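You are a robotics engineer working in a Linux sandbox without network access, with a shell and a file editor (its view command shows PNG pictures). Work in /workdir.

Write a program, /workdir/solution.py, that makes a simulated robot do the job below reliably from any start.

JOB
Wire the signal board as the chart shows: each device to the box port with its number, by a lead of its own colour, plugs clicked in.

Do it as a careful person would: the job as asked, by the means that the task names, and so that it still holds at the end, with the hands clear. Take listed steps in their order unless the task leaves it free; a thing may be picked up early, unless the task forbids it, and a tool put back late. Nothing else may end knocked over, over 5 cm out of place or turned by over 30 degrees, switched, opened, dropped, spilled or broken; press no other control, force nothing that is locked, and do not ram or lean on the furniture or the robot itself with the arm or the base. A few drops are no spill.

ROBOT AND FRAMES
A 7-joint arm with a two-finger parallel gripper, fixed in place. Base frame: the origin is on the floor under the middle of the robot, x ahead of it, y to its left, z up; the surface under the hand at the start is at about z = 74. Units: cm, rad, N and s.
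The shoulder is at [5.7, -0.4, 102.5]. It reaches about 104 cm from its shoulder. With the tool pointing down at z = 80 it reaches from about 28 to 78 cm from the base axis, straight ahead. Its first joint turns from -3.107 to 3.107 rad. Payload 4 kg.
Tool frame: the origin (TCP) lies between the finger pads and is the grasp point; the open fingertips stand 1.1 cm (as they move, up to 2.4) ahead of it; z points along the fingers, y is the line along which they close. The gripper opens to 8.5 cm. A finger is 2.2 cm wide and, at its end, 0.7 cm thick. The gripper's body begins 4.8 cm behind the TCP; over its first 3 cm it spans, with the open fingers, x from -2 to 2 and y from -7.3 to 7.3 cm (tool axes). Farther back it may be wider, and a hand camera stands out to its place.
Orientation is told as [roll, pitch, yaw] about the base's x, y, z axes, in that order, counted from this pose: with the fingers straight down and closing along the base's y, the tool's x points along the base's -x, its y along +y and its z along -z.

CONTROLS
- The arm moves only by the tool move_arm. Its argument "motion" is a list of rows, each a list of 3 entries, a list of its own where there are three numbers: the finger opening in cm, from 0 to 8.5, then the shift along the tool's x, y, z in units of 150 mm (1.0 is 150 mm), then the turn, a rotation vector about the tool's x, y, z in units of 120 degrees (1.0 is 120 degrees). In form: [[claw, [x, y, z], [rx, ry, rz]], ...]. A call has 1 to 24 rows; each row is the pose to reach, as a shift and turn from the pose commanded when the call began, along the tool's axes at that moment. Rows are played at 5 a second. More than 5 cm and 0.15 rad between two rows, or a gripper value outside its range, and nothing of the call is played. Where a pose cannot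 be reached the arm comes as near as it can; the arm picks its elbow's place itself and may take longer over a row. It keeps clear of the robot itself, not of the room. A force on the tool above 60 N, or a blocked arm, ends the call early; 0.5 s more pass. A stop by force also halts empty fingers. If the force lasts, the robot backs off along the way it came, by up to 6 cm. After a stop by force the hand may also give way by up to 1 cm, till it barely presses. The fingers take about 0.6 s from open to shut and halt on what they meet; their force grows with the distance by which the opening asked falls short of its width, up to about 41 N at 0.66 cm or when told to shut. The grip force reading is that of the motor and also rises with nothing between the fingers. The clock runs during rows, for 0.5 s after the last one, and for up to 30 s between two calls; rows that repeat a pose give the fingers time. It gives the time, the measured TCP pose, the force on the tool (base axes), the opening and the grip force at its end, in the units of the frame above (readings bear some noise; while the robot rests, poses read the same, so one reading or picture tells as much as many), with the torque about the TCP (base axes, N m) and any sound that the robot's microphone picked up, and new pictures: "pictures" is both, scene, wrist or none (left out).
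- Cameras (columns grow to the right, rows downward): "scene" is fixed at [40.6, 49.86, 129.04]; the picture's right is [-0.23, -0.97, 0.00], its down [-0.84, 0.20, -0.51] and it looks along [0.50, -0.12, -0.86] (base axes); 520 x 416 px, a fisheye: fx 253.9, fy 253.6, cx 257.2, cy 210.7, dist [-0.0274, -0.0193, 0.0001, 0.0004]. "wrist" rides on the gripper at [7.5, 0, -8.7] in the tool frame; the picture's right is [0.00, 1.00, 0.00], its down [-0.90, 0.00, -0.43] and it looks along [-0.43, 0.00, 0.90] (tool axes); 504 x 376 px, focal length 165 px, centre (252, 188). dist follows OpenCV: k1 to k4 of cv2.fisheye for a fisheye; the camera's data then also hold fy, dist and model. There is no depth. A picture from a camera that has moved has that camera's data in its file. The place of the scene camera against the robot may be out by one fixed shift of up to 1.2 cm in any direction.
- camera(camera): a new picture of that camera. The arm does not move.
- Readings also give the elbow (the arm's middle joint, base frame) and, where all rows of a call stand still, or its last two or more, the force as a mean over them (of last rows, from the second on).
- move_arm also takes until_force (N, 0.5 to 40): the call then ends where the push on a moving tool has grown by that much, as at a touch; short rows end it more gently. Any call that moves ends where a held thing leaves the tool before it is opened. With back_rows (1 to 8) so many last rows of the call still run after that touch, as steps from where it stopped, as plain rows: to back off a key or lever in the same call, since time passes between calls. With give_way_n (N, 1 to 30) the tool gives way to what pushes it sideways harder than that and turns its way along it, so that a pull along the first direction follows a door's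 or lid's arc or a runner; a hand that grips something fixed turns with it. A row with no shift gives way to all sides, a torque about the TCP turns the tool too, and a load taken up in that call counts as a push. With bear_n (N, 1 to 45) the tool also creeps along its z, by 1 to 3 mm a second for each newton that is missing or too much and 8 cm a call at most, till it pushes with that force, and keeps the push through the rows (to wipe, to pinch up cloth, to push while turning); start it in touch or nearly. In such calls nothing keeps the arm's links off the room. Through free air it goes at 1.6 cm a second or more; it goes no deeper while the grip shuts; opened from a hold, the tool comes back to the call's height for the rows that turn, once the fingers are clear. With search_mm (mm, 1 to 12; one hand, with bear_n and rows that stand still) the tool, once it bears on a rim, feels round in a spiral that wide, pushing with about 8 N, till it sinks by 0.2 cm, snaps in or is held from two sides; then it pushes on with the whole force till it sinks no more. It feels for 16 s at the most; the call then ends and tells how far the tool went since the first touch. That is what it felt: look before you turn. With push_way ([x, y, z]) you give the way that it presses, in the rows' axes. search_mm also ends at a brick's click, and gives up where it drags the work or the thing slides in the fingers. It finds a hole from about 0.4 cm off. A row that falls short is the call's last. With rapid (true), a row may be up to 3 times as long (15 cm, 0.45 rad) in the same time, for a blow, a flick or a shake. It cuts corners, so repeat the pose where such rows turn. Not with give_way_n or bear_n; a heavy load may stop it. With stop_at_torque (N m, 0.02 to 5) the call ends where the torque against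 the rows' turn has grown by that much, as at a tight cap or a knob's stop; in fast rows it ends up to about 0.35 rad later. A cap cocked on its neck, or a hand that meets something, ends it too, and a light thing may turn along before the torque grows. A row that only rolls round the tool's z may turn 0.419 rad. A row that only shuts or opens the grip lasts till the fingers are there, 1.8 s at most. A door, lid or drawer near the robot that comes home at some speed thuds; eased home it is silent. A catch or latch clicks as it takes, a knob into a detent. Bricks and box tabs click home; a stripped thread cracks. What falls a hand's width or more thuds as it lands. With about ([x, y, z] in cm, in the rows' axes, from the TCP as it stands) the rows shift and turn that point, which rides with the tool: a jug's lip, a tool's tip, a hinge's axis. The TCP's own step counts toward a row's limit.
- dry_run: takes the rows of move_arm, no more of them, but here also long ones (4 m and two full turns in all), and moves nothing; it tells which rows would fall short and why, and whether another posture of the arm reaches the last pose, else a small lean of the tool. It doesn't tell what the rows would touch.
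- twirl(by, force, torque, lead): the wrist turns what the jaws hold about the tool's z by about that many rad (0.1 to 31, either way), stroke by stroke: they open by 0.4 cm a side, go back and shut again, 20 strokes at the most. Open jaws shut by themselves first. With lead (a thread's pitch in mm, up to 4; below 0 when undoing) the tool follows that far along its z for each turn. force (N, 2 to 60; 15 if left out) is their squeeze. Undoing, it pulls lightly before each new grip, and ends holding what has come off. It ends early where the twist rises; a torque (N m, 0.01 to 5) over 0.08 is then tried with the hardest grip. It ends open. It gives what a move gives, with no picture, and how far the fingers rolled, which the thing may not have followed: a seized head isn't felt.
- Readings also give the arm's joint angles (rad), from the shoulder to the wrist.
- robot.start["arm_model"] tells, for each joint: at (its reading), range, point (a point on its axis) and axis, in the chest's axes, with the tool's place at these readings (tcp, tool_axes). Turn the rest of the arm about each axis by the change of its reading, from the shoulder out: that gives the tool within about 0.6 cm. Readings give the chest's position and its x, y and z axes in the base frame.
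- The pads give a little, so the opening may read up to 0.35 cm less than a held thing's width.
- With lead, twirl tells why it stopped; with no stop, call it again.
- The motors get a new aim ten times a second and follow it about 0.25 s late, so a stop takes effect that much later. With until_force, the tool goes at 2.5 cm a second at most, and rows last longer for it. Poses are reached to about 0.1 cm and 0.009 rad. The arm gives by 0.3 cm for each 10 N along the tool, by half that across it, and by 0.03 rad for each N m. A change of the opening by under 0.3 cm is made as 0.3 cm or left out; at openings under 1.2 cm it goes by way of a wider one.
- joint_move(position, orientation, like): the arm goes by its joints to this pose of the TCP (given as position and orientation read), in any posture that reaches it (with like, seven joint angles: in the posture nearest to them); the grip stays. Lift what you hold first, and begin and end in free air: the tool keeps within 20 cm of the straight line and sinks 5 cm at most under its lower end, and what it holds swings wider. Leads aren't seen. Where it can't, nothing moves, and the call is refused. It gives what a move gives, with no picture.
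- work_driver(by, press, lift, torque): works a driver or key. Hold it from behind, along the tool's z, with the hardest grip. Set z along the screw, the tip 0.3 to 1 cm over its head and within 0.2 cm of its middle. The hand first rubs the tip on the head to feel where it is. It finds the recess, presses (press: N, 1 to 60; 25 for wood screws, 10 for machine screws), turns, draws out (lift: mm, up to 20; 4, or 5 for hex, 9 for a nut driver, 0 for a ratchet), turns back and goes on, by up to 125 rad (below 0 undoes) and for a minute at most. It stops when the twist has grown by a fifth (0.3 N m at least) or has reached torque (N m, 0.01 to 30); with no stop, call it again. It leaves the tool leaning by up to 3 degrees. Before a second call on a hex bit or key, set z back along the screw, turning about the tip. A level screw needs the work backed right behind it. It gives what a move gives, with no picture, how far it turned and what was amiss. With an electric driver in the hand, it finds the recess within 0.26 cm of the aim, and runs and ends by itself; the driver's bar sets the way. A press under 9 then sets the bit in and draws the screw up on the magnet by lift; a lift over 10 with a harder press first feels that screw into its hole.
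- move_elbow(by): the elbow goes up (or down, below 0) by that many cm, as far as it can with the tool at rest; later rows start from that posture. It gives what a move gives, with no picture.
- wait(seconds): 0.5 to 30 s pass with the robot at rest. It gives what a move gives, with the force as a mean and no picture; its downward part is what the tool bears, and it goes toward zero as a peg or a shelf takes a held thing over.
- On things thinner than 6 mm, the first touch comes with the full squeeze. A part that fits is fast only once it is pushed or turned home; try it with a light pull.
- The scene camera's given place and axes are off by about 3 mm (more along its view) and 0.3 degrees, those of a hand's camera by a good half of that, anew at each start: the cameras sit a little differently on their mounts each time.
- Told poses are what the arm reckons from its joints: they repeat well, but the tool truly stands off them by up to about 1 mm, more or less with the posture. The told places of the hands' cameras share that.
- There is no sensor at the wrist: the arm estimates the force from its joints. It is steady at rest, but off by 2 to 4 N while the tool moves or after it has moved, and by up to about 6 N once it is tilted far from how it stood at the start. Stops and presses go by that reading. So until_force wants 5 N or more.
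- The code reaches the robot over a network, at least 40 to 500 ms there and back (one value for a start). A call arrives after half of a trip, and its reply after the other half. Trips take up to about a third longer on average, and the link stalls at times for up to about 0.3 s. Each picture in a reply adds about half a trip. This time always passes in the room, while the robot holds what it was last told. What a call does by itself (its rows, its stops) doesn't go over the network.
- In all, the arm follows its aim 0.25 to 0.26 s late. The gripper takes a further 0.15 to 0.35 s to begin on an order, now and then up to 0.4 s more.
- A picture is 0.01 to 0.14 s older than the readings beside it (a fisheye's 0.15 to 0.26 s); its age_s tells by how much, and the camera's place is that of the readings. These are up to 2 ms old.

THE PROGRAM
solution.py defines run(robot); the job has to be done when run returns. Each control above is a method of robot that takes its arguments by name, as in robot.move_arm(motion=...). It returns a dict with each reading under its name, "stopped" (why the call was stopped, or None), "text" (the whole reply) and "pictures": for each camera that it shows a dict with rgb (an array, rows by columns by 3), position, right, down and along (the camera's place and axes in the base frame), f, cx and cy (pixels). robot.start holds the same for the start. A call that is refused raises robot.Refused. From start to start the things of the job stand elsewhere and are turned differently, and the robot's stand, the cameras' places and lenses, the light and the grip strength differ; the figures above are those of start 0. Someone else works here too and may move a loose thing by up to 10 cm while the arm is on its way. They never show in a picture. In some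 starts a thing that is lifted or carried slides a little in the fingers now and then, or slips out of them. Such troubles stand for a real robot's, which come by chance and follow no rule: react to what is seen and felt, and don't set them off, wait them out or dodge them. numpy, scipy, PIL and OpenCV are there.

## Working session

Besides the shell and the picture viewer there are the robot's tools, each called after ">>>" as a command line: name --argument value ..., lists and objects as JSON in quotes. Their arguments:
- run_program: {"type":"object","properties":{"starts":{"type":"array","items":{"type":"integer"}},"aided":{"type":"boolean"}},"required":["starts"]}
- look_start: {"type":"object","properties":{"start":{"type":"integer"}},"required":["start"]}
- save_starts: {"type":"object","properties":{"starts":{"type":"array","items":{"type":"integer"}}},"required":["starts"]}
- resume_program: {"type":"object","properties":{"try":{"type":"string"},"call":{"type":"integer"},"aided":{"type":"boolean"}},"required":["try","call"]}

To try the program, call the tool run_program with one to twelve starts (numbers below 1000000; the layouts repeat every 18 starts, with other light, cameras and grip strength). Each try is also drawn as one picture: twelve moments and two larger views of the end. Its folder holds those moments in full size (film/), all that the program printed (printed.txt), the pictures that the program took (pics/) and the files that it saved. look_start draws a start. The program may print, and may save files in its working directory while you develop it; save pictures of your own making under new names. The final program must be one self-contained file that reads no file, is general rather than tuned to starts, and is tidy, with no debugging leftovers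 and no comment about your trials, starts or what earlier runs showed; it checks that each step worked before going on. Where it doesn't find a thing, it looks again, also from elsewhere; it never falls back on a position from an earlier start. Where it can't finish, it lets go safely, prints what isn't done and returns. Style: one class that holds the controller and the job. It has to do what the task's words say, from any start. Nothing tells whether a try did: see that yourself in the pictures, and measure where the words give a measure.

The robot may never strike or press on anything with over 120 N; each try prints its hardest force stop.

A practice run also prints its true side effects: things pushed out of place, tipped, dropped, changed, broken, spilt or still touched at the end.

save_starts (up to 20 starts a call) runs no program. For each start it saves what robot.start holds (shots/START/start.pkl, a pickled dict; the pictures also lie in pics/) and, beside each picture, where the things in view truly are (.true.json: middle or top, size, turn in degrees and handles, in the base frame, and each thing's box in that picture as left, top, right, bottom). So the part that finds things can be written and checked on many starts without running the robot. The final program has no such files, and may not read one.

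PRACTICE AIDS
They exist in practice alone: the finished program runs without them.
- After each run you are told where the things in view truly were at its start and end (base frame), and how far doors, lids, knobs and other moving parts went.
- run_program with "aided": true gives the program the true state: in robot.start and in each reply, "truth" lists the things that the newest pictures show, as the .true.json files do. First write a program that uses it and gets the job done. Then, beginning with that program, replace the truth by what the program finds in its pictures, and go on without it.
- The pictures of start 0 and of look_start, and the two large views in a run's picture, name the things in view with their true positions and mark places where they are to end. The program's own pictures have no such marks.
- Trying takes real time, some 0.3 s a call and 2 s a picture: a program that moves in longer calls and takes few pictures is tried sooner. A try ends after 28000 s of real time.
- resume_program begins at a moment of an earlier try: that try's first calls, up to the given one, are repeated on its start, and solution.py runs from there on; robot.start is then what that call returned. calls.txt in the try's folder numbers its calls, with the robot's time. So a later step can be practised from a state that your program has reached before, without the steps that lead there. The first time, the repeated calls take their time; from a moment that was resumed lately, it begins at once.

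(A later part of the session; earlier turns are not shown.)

```bash
cd /workdir; cat src/50_plugs.py; cat src/80_job.py
```

```text
    # ----------------------------------------------------------------- plugs

    def tint(self, shot, colour):
        """How surely each pixel has this colour of lead, or is as "dark" as a pin, from 0 to 1."""
        if colour not in shot.tints:
            red, green, blue = np.moveaxis(shot.rgb / self.white, -1, 0)
            top = np.maximum(np.maximum(red, green), blue)
            light = np.percentile(top[shot.free > 0], 80)
            if colour == "dark":
                shot.tints[colour] = ramp(top / light, 0.75, 0.25).astype(np.float32)
            else:
                excess = {"yellow": np.minimum(red - blue, 1.3 * (green - blue)) - 1.5 * np.maximum(green - red, 0),
                          "blue": np.minimum(blue - red, 1.7 * (blue - green)),
                          "red": np.minimum(red - blue, 1.3 * (red - green) - 0.6 * np.maximum(green - blue, 0))}[colour]
                shot.tints[colour] = ramp(excess / (top + 0.1 * light), 0.12, 0.5).astype(np.float32)
        return shot.tints[colour]

    def from_above(self, shot, image, middle, reach, scale, height):
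        """The image laid on a level square at that height, and the places of its cells."""
        steps = np.arange(-reach * scale, reach * scale + 1) / scale
        x, y = np.meshgrid(steps + middle[0], steps + middle[1], indexing="ij")
        points = np.stack([x, y, 0 * x + height], -1)
        return sample(image, self.project(shot, points)), points

    def plug_score(self, shot, colour, centres, ways):
        """How much each pose looks like a plug in the picture: about 1 for a clear one."""
        sight = unit(centres - self.eye(shot)[0])
        side = unit(np.cross(ways, sight))
        frame = np.stack([ways, side, np.cross(ways, side)], -2)

        def mean(name, spots):
            pixels = self.project(shot, centres[..., None, :] + np.array(spots) @ frame)
            return (sample(self.tint(shot, name), pixels) * sample(shot.free, pixels)).mean(-1)

        barrel = mean(colour, [(s, k, np.sqrt(0.64 - k * k)) for s in (-0.85, 0, 0.85) for k in (-0.55, 0, 0.55)])
        beside = mean(colour, [(s, k, 0) for s in (-0.8, 0, 0.8) for k in (-1.2, 1.2)] + [(-2.2, -0.9, 0), (-2.2, 0.9, 0)])
        nut = mean(colour, [(1.75, -0.3, 0.7), (1.75, 0.3, 0.7), (2.7, 0, 0.3)])
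        boot = mean(colour, [(-1.8, 0, 0.3), (-2.3, 0, 0.2)])
        pin = mean("dark", [(2.6, 0, 0.3), (2.9, 0, 0.2)])
        around = mean("dark", [(2.9, -1.0, 0), (2.9, 1.0, 0)])
        return barrel * (0.45 + 0.15 * boot + 0.4 * pin) - 0.4 * beside - 0.4 * nut - 0.1 * around

    def spot_plugs(self, shot, colours=COLOURS, height=None):
        """The plugs in one picture, taken to lie level at this height."""
        scale, found = 5, []
        height = self.table + PLUG_RADIUS if height is None else height
        eye = self.eye(shot)[0]
        middle = eye + shot.tool[:, 2] * (eye[2] - height) / max(-shot.tool[2, 2], 0.5)
        ways = level(np.radians(np.arange(0, 360, 10)))
        shifts = np.array([(x, y, 0) for x in np.arange(-0.8, 0.81, 0.2) for y in np.arange(-0.8, 0.81, 0.2)])
        for colour in colours:
            view, points = self.from_above(shot, self.tint(shot, colour) * shot.free, middle, 36, scale, height)
            depth = cv2.distanceTransform((view > 0.45).astype(np.uint8), cv2.DIST_L2, 5) / scale
            depth[(depth > 1.9) | (length(points - eye) > 2.0 * (eye[2] - height)) | self.hidden(points, eye)] = 0
            for _ in range(24):
                cell = np.unravel_index(np.argmax(depth), depth.shape)
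                if depth[cell] < 0.55:
                    break
                depth[length(points - points[cell]) < 1.5] = 0
                centres, tried = np.broadcast_arrays(points[cell] + shifts[:, None], ways)
                score = self.plug_score(shot, colour, centres, tried)
                best = np.unravel_index(np.argmax(score), score.shape)
                if score[best] > 0.55:
                    found.append(Record(colour=colour, centre=centres[best], way=tried[best], score=score[best]))
        return self.distinct(found)

    def hidden(self, points, eye):
        """Which points the devices or the chart cover, seen from the eye."""
        covered = np.zeros(points.shape[:-1], bool)
        start, ends = self.to_board(eye), self.to_board(points)
        for height in (0.0, -1.0, -2.0, -3.0):
            crossing = start + (ends - start) * ((height - start[2]) / (ends[..., 2:] - start[2]))
            covered |= ((np.abs(crossing[..., 1]) < PITCH * SLOTS / 2) & (crossing[..., 0] < DEVICE_SPAN[1])
                        & (crossing[..., 0] > DEVICE_SPAN[0] - (1.0 if height < 0 else 0)) & (ends[..., 2] < height))
        if self.chart is not None:
            start, ends = ((p - self.chart.origin) @ self.chart.axes for p in (eye, points))
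            crossing = start + (ends - start) * (start[0] / (start[0] - ends[..., :1] - 1e-6))
            covered |= (ends[..., 0] > 0) & (np.abs(crossing[..., 1]) < CHART_SIZE[0] / 2)
        return covered | (np.abs(self.to_board(points)[..., 1]) > 62)

    @staticmethod
    def distinct(plugs):
        kept = []
        for plug in sorted(plugs, key=lambda p: -p.score):
            if all(length(plug.centre - other.centre) > 1.45 for other in kept):
                kept.append(plug)
        return kept

    def outline_distance(self, shot, pixels, centre, way, part):
        """Signed distance, in pixels, from the outline of one part of a plug."""
        frame = axes_from(way, np.cross(way, centre - self.eye(shot)[0]))
        circle = level(np.arange(16) * np.pi / 8) @ frame.T
        rims = self.project(shot, np.concatenate([centre + place * way + radius * circle for place, radius in part]))
        corners = rims[cv2.convexHull(rims.astype(np.float32), returnPoints=False)[:, 0]]
        normals = unit(np.roll(corners, -1, 0) - corners) @ [[0, -1], [1, 0]]
        return (pixels @ normals.T - (corners * normals).sum(1)).max(1)

    def fit_plug(self, shots, plug, stiffness, side=None):
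        """Fits a plug's outline to the pictures.

        Its pose changes along, across and above itself, then in yaw and pitch; the
        stiffness tells how firmly each of these five is held to the given pose.
        """
        side = unit(np.cross(UP, plug.way)) if side is None else side
        frame = np.array([plug.way, side, np.cross(plug.way, side)])

        def pose(change):
            return plug.centre + change[:3] @ frame, unit(frame[0] + change[3:] @ frame[1:] / TIP)

        def misfit(change, views):
            centre, way = pose(change)
            errors = [change * stiffness]
            for shot, pixels, tint, dark, weight in views:
                barrel, boot, nut, pin = (ramp(self.outline_distance(shot, pixels, centre, way, part), 1.2, -1.2)
                                          for part in (BARREL, BOOT, NUT, PIN))
                facing = np.dot(way, self.eye(shot)[0] - centre) > 0
                body = np.maximum(barrel, boot) * (1 - nut * facing)
                errors += [weight[0] * (body - tint), weight[1] * (1 - nut) * (pin - dark)]
            return np.concatenate(errors)

        change = np.zeros(5)
        for margin in (0.7, 0.35):
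            centre, way = pose(change)
            views = []
            for shot in shots:
                size = shot.f / np.dot(centre - self.eye(shot)[0], self.eye(shot)[1][:, 2])
                steps = np.arange(-int(5 * size), 5 * size, max(1, int(size / 7)))
                pixels = np.round(self.project(shot, centre)) + np.stack(np.meshgrid(steps, steps), -1).reshape(-1, 2)
                gap = [self.outline_distance(shot, pixels, centre, way, part) / size for part in (BARREL, NUT, PIN)]
                weight = np.array([gap[0] < margin, (gap[2] < margin) & (gap[1] > 0.1) & (gap[0] > 0.1)])
                weight = weight * sample(shot.free, pixels) * (steps[1] - steps[0]) * 7 / size
                used = weight.any(0)
                if used.any():
                    views.append((shot, pixels[used], *(sample(self.tint(shot, name), pixels[used])
                                                        for name in (plug.colour, "dark")), weight[:, used]))
            change = least_squares(misfit, change, args=(views,), loss="soft_l1", f_scale=0.5, max_nfev=12, xtol=1e-3).x
        centre, way = pose(change)
        score = min(self.plug_score(shot, plug.colour, centre, way) for shot in shots)
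        return Record(colour=plug.colour, centre=centre, way=way, score=score, change=change)

    def measure(self, shots, colour, around, reach):
        """The plugs of this colour near a point, in any attitude, from two pictures."""
        def best_of(centres, ways):
            centres, ways = np.broadcast_arrays(centres[:, None], ways)
            score = sum(self.plug_score(shot, colour, centres, ways) for shot in shots) / len(shots)
            score[centres[..., 2] + TIP * ways[..., 2] < self.table] = 0
            best = np.unravel_index(np.argmax(score), score.shape)
            return Record(colour=colour, centre=centres[best], way=ways[best], score=score[best])

        def directions(headings, pitches):
            headings, pitches = grid(headings, pitches)
            return np.cos(pitches)[:, None] * level(headings) + np.sin(pitches)[:, None] * UP

        eye, height = self.eye(shots[0])[0], self.table + PLUG_RADIUS
        view, points = self.from_above(shots[0], self.tint(shots[0], colour) * shots[0].free, around, int(reach) + 4, 5, height)
        depth = cv2.distanceTransform((view > 0.45).astype(np.uint8), cv2.DIST_L2, 5) / 5
        solid = cv2.erode(self.tint(shots[1], colour), np.ones((5, 5)))
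        shifts = np.column_stack(grid(*[[-0.6, -0.3, 0, 0.3, 0.6]] * 2, [-0.3, 0, 0.3]))
        found = []
        for _ in range(40):
            cell = np.unravel_index(np.argmax(depth), depth.shape)
            if depth[cell] < 0.55:
                break
            depth[length(points - points[cell]) < 1.0] = 0
            centres = points[cell] + np.outer(np.arange(0, 9, 0.35), (eye - points[cell]) / (eye[2] - height))
            centres = centres[(sample(solid, self.project(shots[1], centres)) > 0.5) & (self.fixture_gap(centres) > 0.3)
                              & (length((centres - around)[:, :2]) < reach + 1)]
            if len(centres):
                plug = best_of(centres, directions(np.radians(np.arange(0, 360, 15)), np.radians(np.arange(-75, 31, 15))))
                if plug.score > 0.35:
                    near = np.array([-0.15, 0, 0.15])
                    found.append(best_of(plug.centre + shifts, directions(heading_of(plug.way) + near, np.arcsin(plug.way[2]) + near)))
        plugs = [self.fit_plug(shots, plug, 1.0) for plug in self.distinct(found)[:5] if plug.score > 0.55]
        for k, plug in enumerate(plugs):
            if plug.centre[2] < height + 0.15 and abs(plug.way[2]) < 0.1:
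                flat = Record(colour=colour, centre=np.append(plug.centre[:2], height), way=level(heading_of(plug.way)))
                plugs[k] = self.fit_plug(shots, flat, np.array([1, 1, 1000, 1, 1000]))
        return self.distinct([plug for plug in plugs if plug.score > 0.7 and self.fixture_gap(plug.centre) > 0.3])

    def in_clear_view(self, shot, points):
        eye = self.eye(shot)[0]
        pixels = self.project(shot, points)
        inside = (np.abs(pixels - shot.centre) < shot.centre - 12).all(-1) & (sample(shot.free, pixels - [0, -10]) > 0.9)
        return inside & (length(points - eye) < 1.7 * (eye[2] - self.table)) & ~self.hidden(points, eye)

    def take_stock(self, shot):
        """Brings the list of loose plugs and the map of what lies on the table up to date."""
        found = [plug for plug in self.spot_plugs(shot) if plug.score > 0.65]
        unseen = [plug for plug in self.loose if not self.in_clear_view(shot, plug.centre)]
        self.loose = self.distinct(found + unseen)
        coloured = cv2.dilate(np.max([self.tint(shot, colour) for colour in COLOURS], 0), np.ones((3, 3)))
        seen = self.in_clear_view(shot, self.ground)
        self.clutter[seen] = sample(coloured, self.project(shot, self.ground[seen])) > 0.5
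        return found

    def room_at(self, points):
        """Distance on the table to the nearest lead seen there."""
        room = cv2.distanceTransform((~self.clutter).astype(np.uint8), cv2.DIST_L2, 5) * 0.4
        return sample(room, (points - self.ground[0, 0]) @ self.board.axes[:, 1::-1] / 0.4)

    # ------------------------------------------------------------------- job

    def trace(self, *words):
        pass

    def survey(self):
        """Finds the board, the chart and the leads, and calibrates the hand's camera on the way."""
        self.take_ready_posture()
        self.grip(READY)
        for x, y in ((58, 6), (58, -20), (58, 30), (45, 0), (72, 0)):
            shot = self.look(np.array([x, y, self.table + BOARD_HEIGHT]), 44, 0, 0.25)
            if shot:
                self.read_white(shot)
                self.board = self.spot_board(shot)
            if self.board:
                break
        else:
            raise Trouble("the board was not found")
        self.chart = Record(origin=self.board.origin, axes=self.board.axes, low=(20, -60, -9), high=(60, 60, 28))
        overview = shot
        for aside in (0, 15, -15):
            shot = self.look(self.from_board([26, aside, 0]), 48, 0, 0.7)
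            if shot and self.find_chart(shot):
                break
        views = [self.look(self.from_board([3, v, 0]), distance, heading, lean) for v, distance, heading, lean in
                 ((4, 20, 1.5, 0.35), (0, 21, 0, 0.1), (0, 20, 0, 0.65), (-4, 20, -1.5, 0.35))]
        height = self.feel_height()
        scans = [self.look(self.from_board([u, v, -BOARD_HEIGHT]), 30, 0, 0.1) for u, v in
                 ((-4, -28), (18, -28), (18, 30), (-4, 30))]
        views, scans = [s for s in views if s], [s for s in scans if s]
        if not self.calibrate(views + scans, height):
            raise Trouble("the board could not be measured")
        self.find_edge(overview)
        self.wires = self.read_wiring(views)
        if not self.wires:
            raise Trouble("the labels could not be read")
        self.sweep = 1 if self.to_board(self.arm.point[0])[1] < 0 else -1
        self.wires.sort(key=lambda wire: self.sweep * wire.port[1])
        u, v = np.meshgrid(np.arange(self.edge - 3, 40, 0.4), np.arange(-60, 60, 0.4), indexing="ij")
        self.ground = self.from_board(np.stack([u, v, 0 * u + 0.3 - BOARD_HEIGHT], -1))
        self.clutter = np.zeros(u.shape, bool)
        for shot in scans:
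            self.take_stock(shot)

    def scan(self, point, distance=28):
        shot = self.look(point, distance, heading_of(point), 0.15, strict=0.5)
        return self.take_stock(shot) if shot else []

    def scan_table(self):
        for u, v in ((-4, -28), (18, -30), (18, 30), (-4, 30), (-12, 0), (30, 36), (30, -36), (4, 48), (4, -48), (17, 0)):
            self.scan(self.from_board([u, v, -BOARD_HEIGHT]), 30)

    def best_of(self, plugs, rate, styles):
        """The plug with the least sum of its rating and its grasp's cost, and that grasp."""
        best = (np.inf, None, None)
        for plug in sorted(plugs, key=rate):
            grasp = rate(plug) < best[0] and self.any_grasp(plug, styles)
            if grasp and rate(plug) + grasp.cost < best[0]:
                best = (rate(plug) + grasp.cost, plug, grasp)
        return best[1:]

    def search(self, wire, points, rate):
        """Looks round each point in turn for a plug in any attitude that can be grasped."""
        for point in points:
            plugs = self.inspect(wire.colour, point, self.board.axes[:, 1], 8.0, heading_of(self.board.axes[:, 0]), 5.0)
            plug, grasp = self.best_of(plugs, rate, wire.styles)
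            if plug:
                return plug, grasp
        return None, None

    def surroundings(self, point):
        """Points on the table that cover the area round this one, nearest first."""
        u, v, _ = self.to_board(point)
        places = [(np.clip(u + a, self.lane(), 18), v + b, 1 - BOARD_HEIGHT) for a in (0, -11, 11) for b in (0, -11, 11)]
        places = sorted(set(places), key=lambda place: np.hypot(place[0] - u, place[1] - v))
        return list(self.from_board(places))

    def find_lead(self, wire, bend):
        """A measured plug of a loose lead of the wire's colour, and a grasp for it."""
        def rate(plug):
            u, v, _ = self.to_board(plug.centre)
            return u / 3 - 5 * self.sweep * np.sign(v) - 2.5 * bend * self.bend_of(plug)

        if wire.end is not None:
            point, wire.end = wire.end, None
            plug, grasp = self.search(wire, self.surroundings(point), lambda p: length(p.centre - point) / 2)
            if plug:
                wire.bend = self.bend_of(plug) or wire.bend * (length(plug.centre - point) < 2.5)
                return plug, grasp
        while self.stale:
            self.scan(self.stale.pop())
        for _ in range(4):
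            rough, grasp = self.best_of([p for p in self.loose if p.colour == wire.colour], rate, wire.styles)
            if rough is None:
                self.scan_table()
                continue
            self.trace("chosen", rough.colour, self.to_board(rough.centre), np.degrees(heading_of(rough.way)), grasp.for_plugging, self.bend_of(rough))
            heading = heading_of(rough.centre) + 0.5 * wrap(heading_of(rough.way) - heading_of(rough.centre)) * grasp.for_plugging
            plugs = self.inspect(wire.colour, rough.centre, np.cross(UP, rough.way), 2.0, heading, 3.5)
            plug, grasp = self.best_of(plugs, lambda p: 3 * length(p.centre - rough.centre), wire.styles)
            if plug:
                wire.bend = self.bend_of(plug)
                return plug, grasp
            self.forget(rough)
            self.scan(rough.centre)
        raise Trouble("no %s lead could be found" % wire.colour)

    def find_free_end(self, wire, anchor):
        """The measured second plug of a lead that has one end in the anchor socket, and a grasp for it."""
        base = self.socket_point(anchor)

        def rate(plug):
            known = any(length(plug.centre - other.centre) < 1.2 and plug.way @ other.way > 0.9 for other in wire.others)
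            if known or length(plug.centre - base) > 28:
                return np.inf
            return length(plug.centre - wire.end) / 4 + 6 * abs(self.bend_of(plug))

        return self.search(wire, [p for p in self.surroundings(wire.end) if length(p - base) < 24], rate)

    def take_lead(self, wire):
        """Takes a loose lead by one plug; False if it first had to be laid within reach."""
        plug, grasp = self.find_lead(wire, -np.sign(self.plan_insertion(wire.device)))
        wire.end = plug.centre
        self.take(plug, grasp)
        self.stale.append(plug.centre - 4 * plug.way)
        self.loose = [p for p in self.loose if p.colour != plug.colour or length(p.centre - plug.centre) > 5.5]
        if not grasp.for_plugging:
            wire.end = self.lay_within_reach(wire.styles, wire.bend)
            return False
        self.clutter &= segment_distance(self.ground, plug.centre + 2 * plug.way, plug.centre - 17 * plug.way) > 6
        wire.others = [p for p in self.loose if p.colour == wire.colour]
        return True

    def plug_first_end(self, wire):
        bearing = self.plan_insertion(wire.device, -wire.bend)
        wire.end, wire.moves = self.carry_lead(wire.device, bearing, wire.bend), 0
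        self.insert(wire.device, bearing)

    def anchor_of(self, wire):
        return next((socket for socket in (wire.device, wire.port) if socket in self.seated), None)

    def advance(self, wire):
        """Takes the next step that a wire needs."""
        anchor = self.anchor_of(wire)
        if anchor is None:
            wire.styles = self.styles_for(wire.device, STEEP)
            if self.take_lead(wire):
                self.plug_first_end(wire)
            return
        socket = wire.port if anchor == wire.device else wire.device
        wire.styles = self.styles_for(socket, SHALLOW)
        plug, grasp = self.find_free_end(wire, anchor) if wire.moves < 4 else (None, None)
        self.trace("FREE END", self.to_board(wire.end)[:2], plug and (self.to_board(plug.centre) + [0, 0, 4], np.degrees([heading_of(plug.way), np.arcsin(plug.way[2])]), grasp.for_plugging))
        if plug is None:
            self.unplug(anchor, wire)
            self.plug_first_end(wire)
            return
        wire.end, wire.moves = plug.centre, wire.moves + 1
        self.take(plug, grasp)
        if grasp.for_plugging:
            bearing = self.plan_insertion(socket)
            self.carry_free_end(anchor, socket, bearing)
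            self.insert(socket, bearing)
        else:
            wire.end = self.stand_free_end(anchor, wire.styles)

    def recover(self, wire):
        """Gets the hand free after a step that failed, laying down what it holds."""
        if self.held is not None:
            wire.end = self.position + self.axes @ self.held.centre
            if abs(self.grip(0.0) - 2 * PLUG_RADIUS) > 0.6:
                self.held = None
        if self.held is None:
            self.grip(max(self.opening, READY))
            self.glide(self.aim[0] + 2 * UP - 3 * self.axes[:, 2], step=1.0)
            return
        self.glide(self.aim[0] + 4 * UP, step=1.0)
        anchor = self.anchor_of(wire)
        wire.end = self.stand_free_end(anchor, wire.styles) if anchor else self.lay_within_reach(STEEP, wire.bend)

    def is_done(self, wire):
        return {wire.device, wire.port} <= self.seated

    def wire_up(self, wire):
        """Works on a wire till both its plugs are in, or its tries are used up."""
        step = self.advance
        for _ in range(16):
            if self.is_done(wire):
                break
            try:
                step(wire)
                step = self.advance
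            except Trouble as trouble:
                self.trace("TROUBLE", trouble)
                step = self.recover
        return self.is_done(wire)
```

```bash
cd /workdir; cat src/60_grasp.py
```

```text
    # -------------------------------------------------------------- grasping

    @staticmethod
    def grasp_poses(centres, ways, leans, flips, skews, rolls, bites):
        """Tool poses that pinch a plug's barrel with a corner of the pads.

        The fingers lean towards the camera's side, which is that of the plug's tip
        or, flipped, of its tail; they may be skewed and rolled against the plug,
        and they reach past its axis by the bite.
        """
        pitch = np.arcsin(np.clip(ways[..., 2], -1, 1)) * (1 - 2 * flips)
        heading = heading_of(ways) + np.pi * flips + skews
        axes = (attitude(np.stack([heading, pitch, rolls], -1)) @ DOWN_AXES
                @ attitude(np.stack([0 * leans, leans, 0 * leans], -1)))
        slope = np.maximum(np.abs(np.sin(leans)), 1e-6)
        inward = np.minimum(bites / slope / 2, FINGER_HALF_WIDTH)
        spot = np.stack([np.sign(leans) * (inward - FINGER_HALF_WIDTH), 0 * leans,
                         FINGER_END - (bites - inward * slope) / np.cos(leans)], -1)
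        return centres - (axes @ spot[..., None])[..., 0], axes

    def pose_cost(self, positions, axes, opening, margin=0.0, floor=0.1, shyness=2.5):
        """Cost of hand poses by reach and clearance; inf where one is not possible."""
        points, radii = self.hand_at(positions, axes, opening, with_plug=False)
        gap = self.fixture_gap(points) - radii - margin
        low = points[..., 2] - radii - self.table - 1.5 * margin
        cost = np.full(len(positions), np.inf)
        free = (gap[:, :PADS].min(1) > 0.1) & (gap[:, PADS:].min(1) > 0.4) & (low.min(1) > floor)
        if free.any():
            joints, awkward = self.postures(positions[free], axes[free])
            cost[free] = (awkward + np.where(self.arm_gap(joints) > 1, 0, np.inf) + ramp(gap[free].min(1), 1.2, 0)
                          + shyness * self.tangle(points[free], radii).max(1))
        return cost

    @staticmethod
    def way_back(axes, way):
        """The direction in which fingers with these axes leave a plug without sweeping along it."""
        fingers = axes[..., 2]
        return unit(0.8 * unit((fingers @ way)[..., None] * way - fingers) - fingers + 0.5 * UP)

    def plan_grasp(self, plug, styles, by_pin=False):
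        """The best grasp of a plug in one of these styles; all but the rough ones are fit for plugging."""
        raised = plug.centre[2] > self.table + PLUG_RADIUS + 0.2
        for_plugging = styles is not ROUGH
        places, openings = [0, 1.3], (READY, READY - 0.6)
        if for_plugging:
            places = [GRIP_PLACE, GRIP_PLACE + 0.4]
            skews, rolls, bites = ([0, -10, 10], range(-180, 180, 15), [BITE, 0.9]) if raised else ([0, -8, 8], [0], [BITE])
        elif by_pin:
            places, openings, skews, rolls, bites = [2.8, 3.05, 3.35], (1.3,), [0], [0], [BITE]
        elif raised:
            skews, rolls, bites = [0], range(-180, 180, 20), [0.4, 0.9]
        else:
            skews, rolls, bites = [0, -12, 12, -24, 24, -34, 34], [0, -9, 9], [BITE, 0.35]
        style, places, skews, rolls, bites = grid(range(len(styles)), places, np.radians(skews), np.radians(rolls), bites)
        leans, flips, wish = np.array(styles)[style].T
        wish = (wish + (places - places[0]) / np.ptp(places) + (8 if for_plugging else 4) * np.abs(skews)
                + 2.5 * np.abs(rolls) * length(plug.way[:2]) + 2 * (bites.max() - bites) + 2 * by_pin)
        positions, axes = self.grasp_poses(plug.centre + np.outer(places, plug.way), plug.way, np.radians(leans),
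                                           flips, skews, rolls, bites)
        cost = np.array([wish + openings[0] - opening + self.pose_cost(positions, axes, opening)
                         + self.crowding(plug, positions, axes, opening + 2.0 * np.abs(skews), by_pin) for opening in openings])
        starts = positions + 5 * self.way_back(axes, plug.way)
        hopeful = cost.min(0) < min(cost.min() + 5, 20)
        cost[:, ~hopeful] = np.inf
        if hopeful.any():
            cost[:, hopeful] += self.pose_cost(starts[hopeful], axes[hopeful], READY, shyness=1.0)
        narrow, best = np.unravel_index(np.argmin(cost), cost.shape)
        if not np.isfinite(cost[narrow, best]):
            return None
        return Record(position=positions[best], axes=axes[best], cost=cost[narrow, best], for_plugging=for_plugging,
                      flat=not raised, opening=openings[narrow] + 2.0 * abs(skews[best]),
                      width=2 * (PIN[0][1] if by_pin else PLUG_RADIUS),
                      info=np.array([leans[best], *np.degrees([skews[best], rolls[best]]), bites[best], places[best], openings[narrow], cost[narrow, best]]))

    def any_grasp(self, plug, styles):
        """A grasp fit for plugging, unless a rough one, by the barrel or the pin, is much better or has yet to be tried."""
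        missed = sum(length(plug.centre - point) < 1.5 for point in self.misses)
        best = None
        for turn_, (kind, by_pin, extra) in enumerate(((styles, False, 0.0), (ROUGH, False, 4.0), (ROUGH, True, 4.0))):
            extra += 10 * (missed > 0 and turn_ != missed % 3)
            grasp = self.plan_grasp(plug, kind, by_pin) if best is None or best.cost > extra + 1 else None
            if grasp and (best is None or grasp.cost + extra < best.cost):
                best = grasp
                best.cost += extra
        if best:
            best.cost += 1.5 * missed
        return best

    def bend_of(self, plug):
        """1 where the lead's other plug lies to the right of this one, -1 to the left, 0 if unknown."""
        right = np.cross(plug.way, UP)
        mates = [other.centre - plug.centre for other in self.loose if other.colour == plug.colour
                 and 1.5 < length(other.centre - plug.centre) < 7 and other.way @ plug.way > 0.6]
        return np.sign(min(mates, key=lambda m: abs(m @ plug.way) + abs(length(m) - 3.4)) @ right) if mates else 0

    @staticmethod
    def plug_gap(points, plug):
        """About how far points are from a plug and the start of its cable."""
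        along = (points - plug.centre) @ plug.way
        aside = length(points - plug.centre - along[..., None] * plug.way)
        return np.min([np.maximum(aside - max(near[1], far[1]), np.maximum(near[0] - along, along - far[0]))
                       for near, far in (CABLE, BOOT, BARREL, NUT, PIN)], 0)

    def crowding(self, plug, positions, axes, openings, by_pin):
        """Grows where the fingertips would come down on leads, or on plugs next to this one."""
        balls = self.hand_balls(0.0)[:PADS]
        spread = balls[:, :3] + np.sign(balls[:, 1:2]) * openings[:, None, None] * [0, 0.5, 0]
        points, radii = positions[:, None] + spread @ np.swapaxes(axes, -1, -2), balls[:, 3]
        low = ramp(points[..., 2] - radii - self.table, 1.5, 0.3) * (radii > 0)
        cost = 8 * (low * (self.room_at(points) < 0.15)).sum(1) / np.maximum(low.sum(1), 4)
        for other in [p for p in self.loose if 1.3 < length((p.centre - plug.centre)[:2]) < 8] + [plug] * by_pin:
            cost += 14 * ramp((self.plug_gap(points, other) - radii).min(1), 0.12, -0.35)
        return cost

    def inspect(self, colour, point, side, reach, heading, base, lean=0.2):
        """The plugs of this colour within reach of a point, measured from two places."""
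        shots = self.look_from([point - base * side, point + base * side], 16 + 0.5 * reach, heading, lean, 0.6)
        if shots is None:
            return []
        self.take_stock(shots[1])
        plugs = self.measure(shots, colour, point, reach)
        for plug in plugs:
            self.forget(plug)
        self.loose += plugs
        for plug in plugs:
            self.trace("measured", self.to_board(plug.centre) + [0, 0, 4], np.degrees([heading_of(plug.way), np.arcsin(plug.way[2])]), plug.score)
        return plugs

    def forget(self, plug):
        self.loose = [other for other in self.loose if length((other.centre - plug.centre)[:2]) > 1.5]

    def feel_table(self):
        """Lowers the fingertips till they are just clear of the table, and gives its height."""
        position, axes = self.aim
        self.glide(position - 0.6 * UP, step=0.08, until_force=5.5)
        points, radii = self.hand_at(self.position, self.axes, self.opening)
        height = (points[:, 2] - radii).min()
        if height > self.table + 0.25:
            raise Trouble("the fingers met something beside the plug")
        self.glide(np.append(position[:2], self.position[2] + 0.08), axes)
        return height

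    def take(self, plug, grasp):
        """Pinches a measured plug and lifts it a little."""
        self.misses.append(plug.centre.copy())
        self.opening = grasp.opening
        back = self.way_back(grasp.axes, plug.way)
        if not self.travel(grasp.position + 5 * back, grasp.axes):
            raise Trouble("the plug is out of reach")
        self.glide(grasp.position + 1.2 * back, step=1.2)
        self.glide(grasp.position, step=0.3, rest=1, until_force=9)
        if length(self.position - grasp.position) > 0.3:
            raise Trouble("the fingers met something beside the plug")
        if grasp.flat and grasp.for_plugging:
            plug.centre[2] += self.feel_table() - self.table
        self.trace("closing")
        width = self.grip(0.0)
        way = self.axes.T @ plug.way
        centre = self.axes.T @ (plug.centre - self.position)
        self.trace("grip", width, self.reply["grip_force"], centre, way, grasp.info, np.degrees(angles_of(self.axes)))
        if abs(width - grasp.width) > (0.16 if grasp.for_plugging else 0.3 * grasp.width):
            raise Trouble("the fingers did not close on the plug alone")
        self.misses.pop()
        self.forget(plug)
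        self.held = Record(colour=plug.colour, centre=centre * [1, 0, 1], way=unit(way * [1, 0, 1]), width=grasp.width)
        self.glide(grasp.position + 3 * UP, step=1.0)
        self.check_hold()

    def still_holds(self):
        return abs(self.reply["grip_width"] - self.held.width) < 0.35 * self.held.width

    def check_hold(self):
        if not self.still_holds():
            raise Trouble("the plug slipped out of the fingers")

    def release(self):
        self.grip(READY)
        self.held = None

    def set_down(self, centres, ways, cost, styles, bend=0):
        """Lets go of the held plug in the best of these poses from which it can be taken in the best style.

        It is brought in from the side of its mate, so that the two are drawn apart.
        """
        cost = cost + sum(3 * (length(centres - point) < 4) for point in self.misses)
        order = np.argsort(cost)[:500]
        centres, ways, zero = centres[order], ways[order], np.zeros(len(order))
        lean, flip, _ = min(styles, key=lambda style: style[2])
        positions, axes = self.grasp_poses(centres, ways, zero + np.radians(lean), zero + flip, zero, zero, zero + BITE)
        cost = cost[order] + self.pose_cost(positions, axes, READY) + self.pose_cost(positions + 5 * UP, axes, READY)
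        kept, tips = grid(np.argsort(cost)[:120], [0.0, 0.45, -0.45])
        centres, ways = centres[kept], ways[kept]
        side = np.sign(self.held.way[0])
        lean = np.pi / 2 - np.arctan2(abs(self.held.way[0]), self.held.way[2]) + np.arcsin(ways[:, 2]) - tips
        axes = attitude(np.column_stack([heading_of(ways) + np.pi * (side < 0), side * lean, 0 * lean]))
        positions = centres - axes @ self.held.centre + np.outer(0.15 + 1.8 * np.abs(tips), UP)
        starts = positions + 3.5 * UP + 6 * bend * unit(np.cross(ways, UP))
        cost = (cost[kept] + 3 * np.abs(tips) + self.pose_cost(positions, axes, READY, floor=-1.0)
                + self.pose_cost(starts, axes, READY))
        for best in np.argsort(cost)[:4]:
            if np.isfinite(cost[best]) and self.travel(starts[best], axes[best]):
                self.glide(positions[best] + 1.5 * UP, step=1.0)
                self.glide(positions[best], step=0.3, until_force=7)
                self.release()
                self.glide(positions[best] + 2 * UP - 3 * axes[best][:, 2])
                self.trace("set down", self.to_board(centres[best]), np.degrees(heading_of(ways[best])), tips[best], cost[best])
                return centres[best]
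        raise Trouble("there is no place to lay the plug")

    def lay_within_reach(self, styles, bend):
        """Lays a loose lead's plug on a free spot where it can be taken for plugging; gives that spot."""
        start, way = self.position + self.axes @ self.held.centre, self.axes @ self.held.way
        now = heading_of(way) if abs(way[2]) < 0.9 else angles_of(self.axes)[0]
        u, v, heading = grid(np.arange(self.edge + 6, 24, 3.0), np.arange(-48, 49, 3.0), np.radians(np.arange(-100, 101, 20)))
        centres, ways = self.from_board(np.column_stack([u, v, 0 * u + PLUG_RADIUS - BOARD_HEIGHT])), level(heading)
        mates = centres + 4 * bend * np.cross(ways, UP)
        room = np.min([np.minimum(self.room_at(spots), self.fixture_gap(spots))
                       for spots in [centres + s * ways for s in (-4, -1, 2, 4)] + [mates]], 0)
        wrist = centres - 27 * ways - self.arm.point[0]
        cost = (length(centres - start) / 10 + 0.7 * np.abs(wrap(heading - now)) + 6 * ramp(room, 4.0, 1.5)
                + 8 * ramp(length(wrist[:, :2]), 62, 72) + 3 * ramp(length(centres[:, :2]), 62, 76)
                + sum(4 * ramp(self.to_board(spots)[:, 0], self.edge + 11, self.edge - 3) ** 2 * 3
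                      for spots in (centres, mates - 14 * ways, mates + 2 * ways)))
        return self.set_down(centres, ways, np.where(room > 1.5, cost, np.inf), styles, bend)

    def stand_free_end(self, anchor, styles):
        """Stands the second plug on its tip in front of the board, pointing away from the first; gives its place."""
        u, aside, skew = grid(self.lane() - np.array([1.0, 2.5]), np.arange(-12, 13, 2.0), [-0.3, 0, 0.3])
        tips = self.from_board(np.column_stack([u, self.slot_v(anchor[1]) + aside, 0 * u + 0.4 - BOARD_HEIGHT]))
        ways = unit(level(heading_of(tips - self.socket_point(anchor)) + skew) - 0.37 * UP)
        cost = (np.abs(length(tips - self.position) - 9) / 5 + np.abs(skew)
                + 6 * ramp(self.room_at(tips - 1.5 * ways), 4.0, 1.0))
        return self.set_down(tips - TIP * ways, ways, cost, styles)
```

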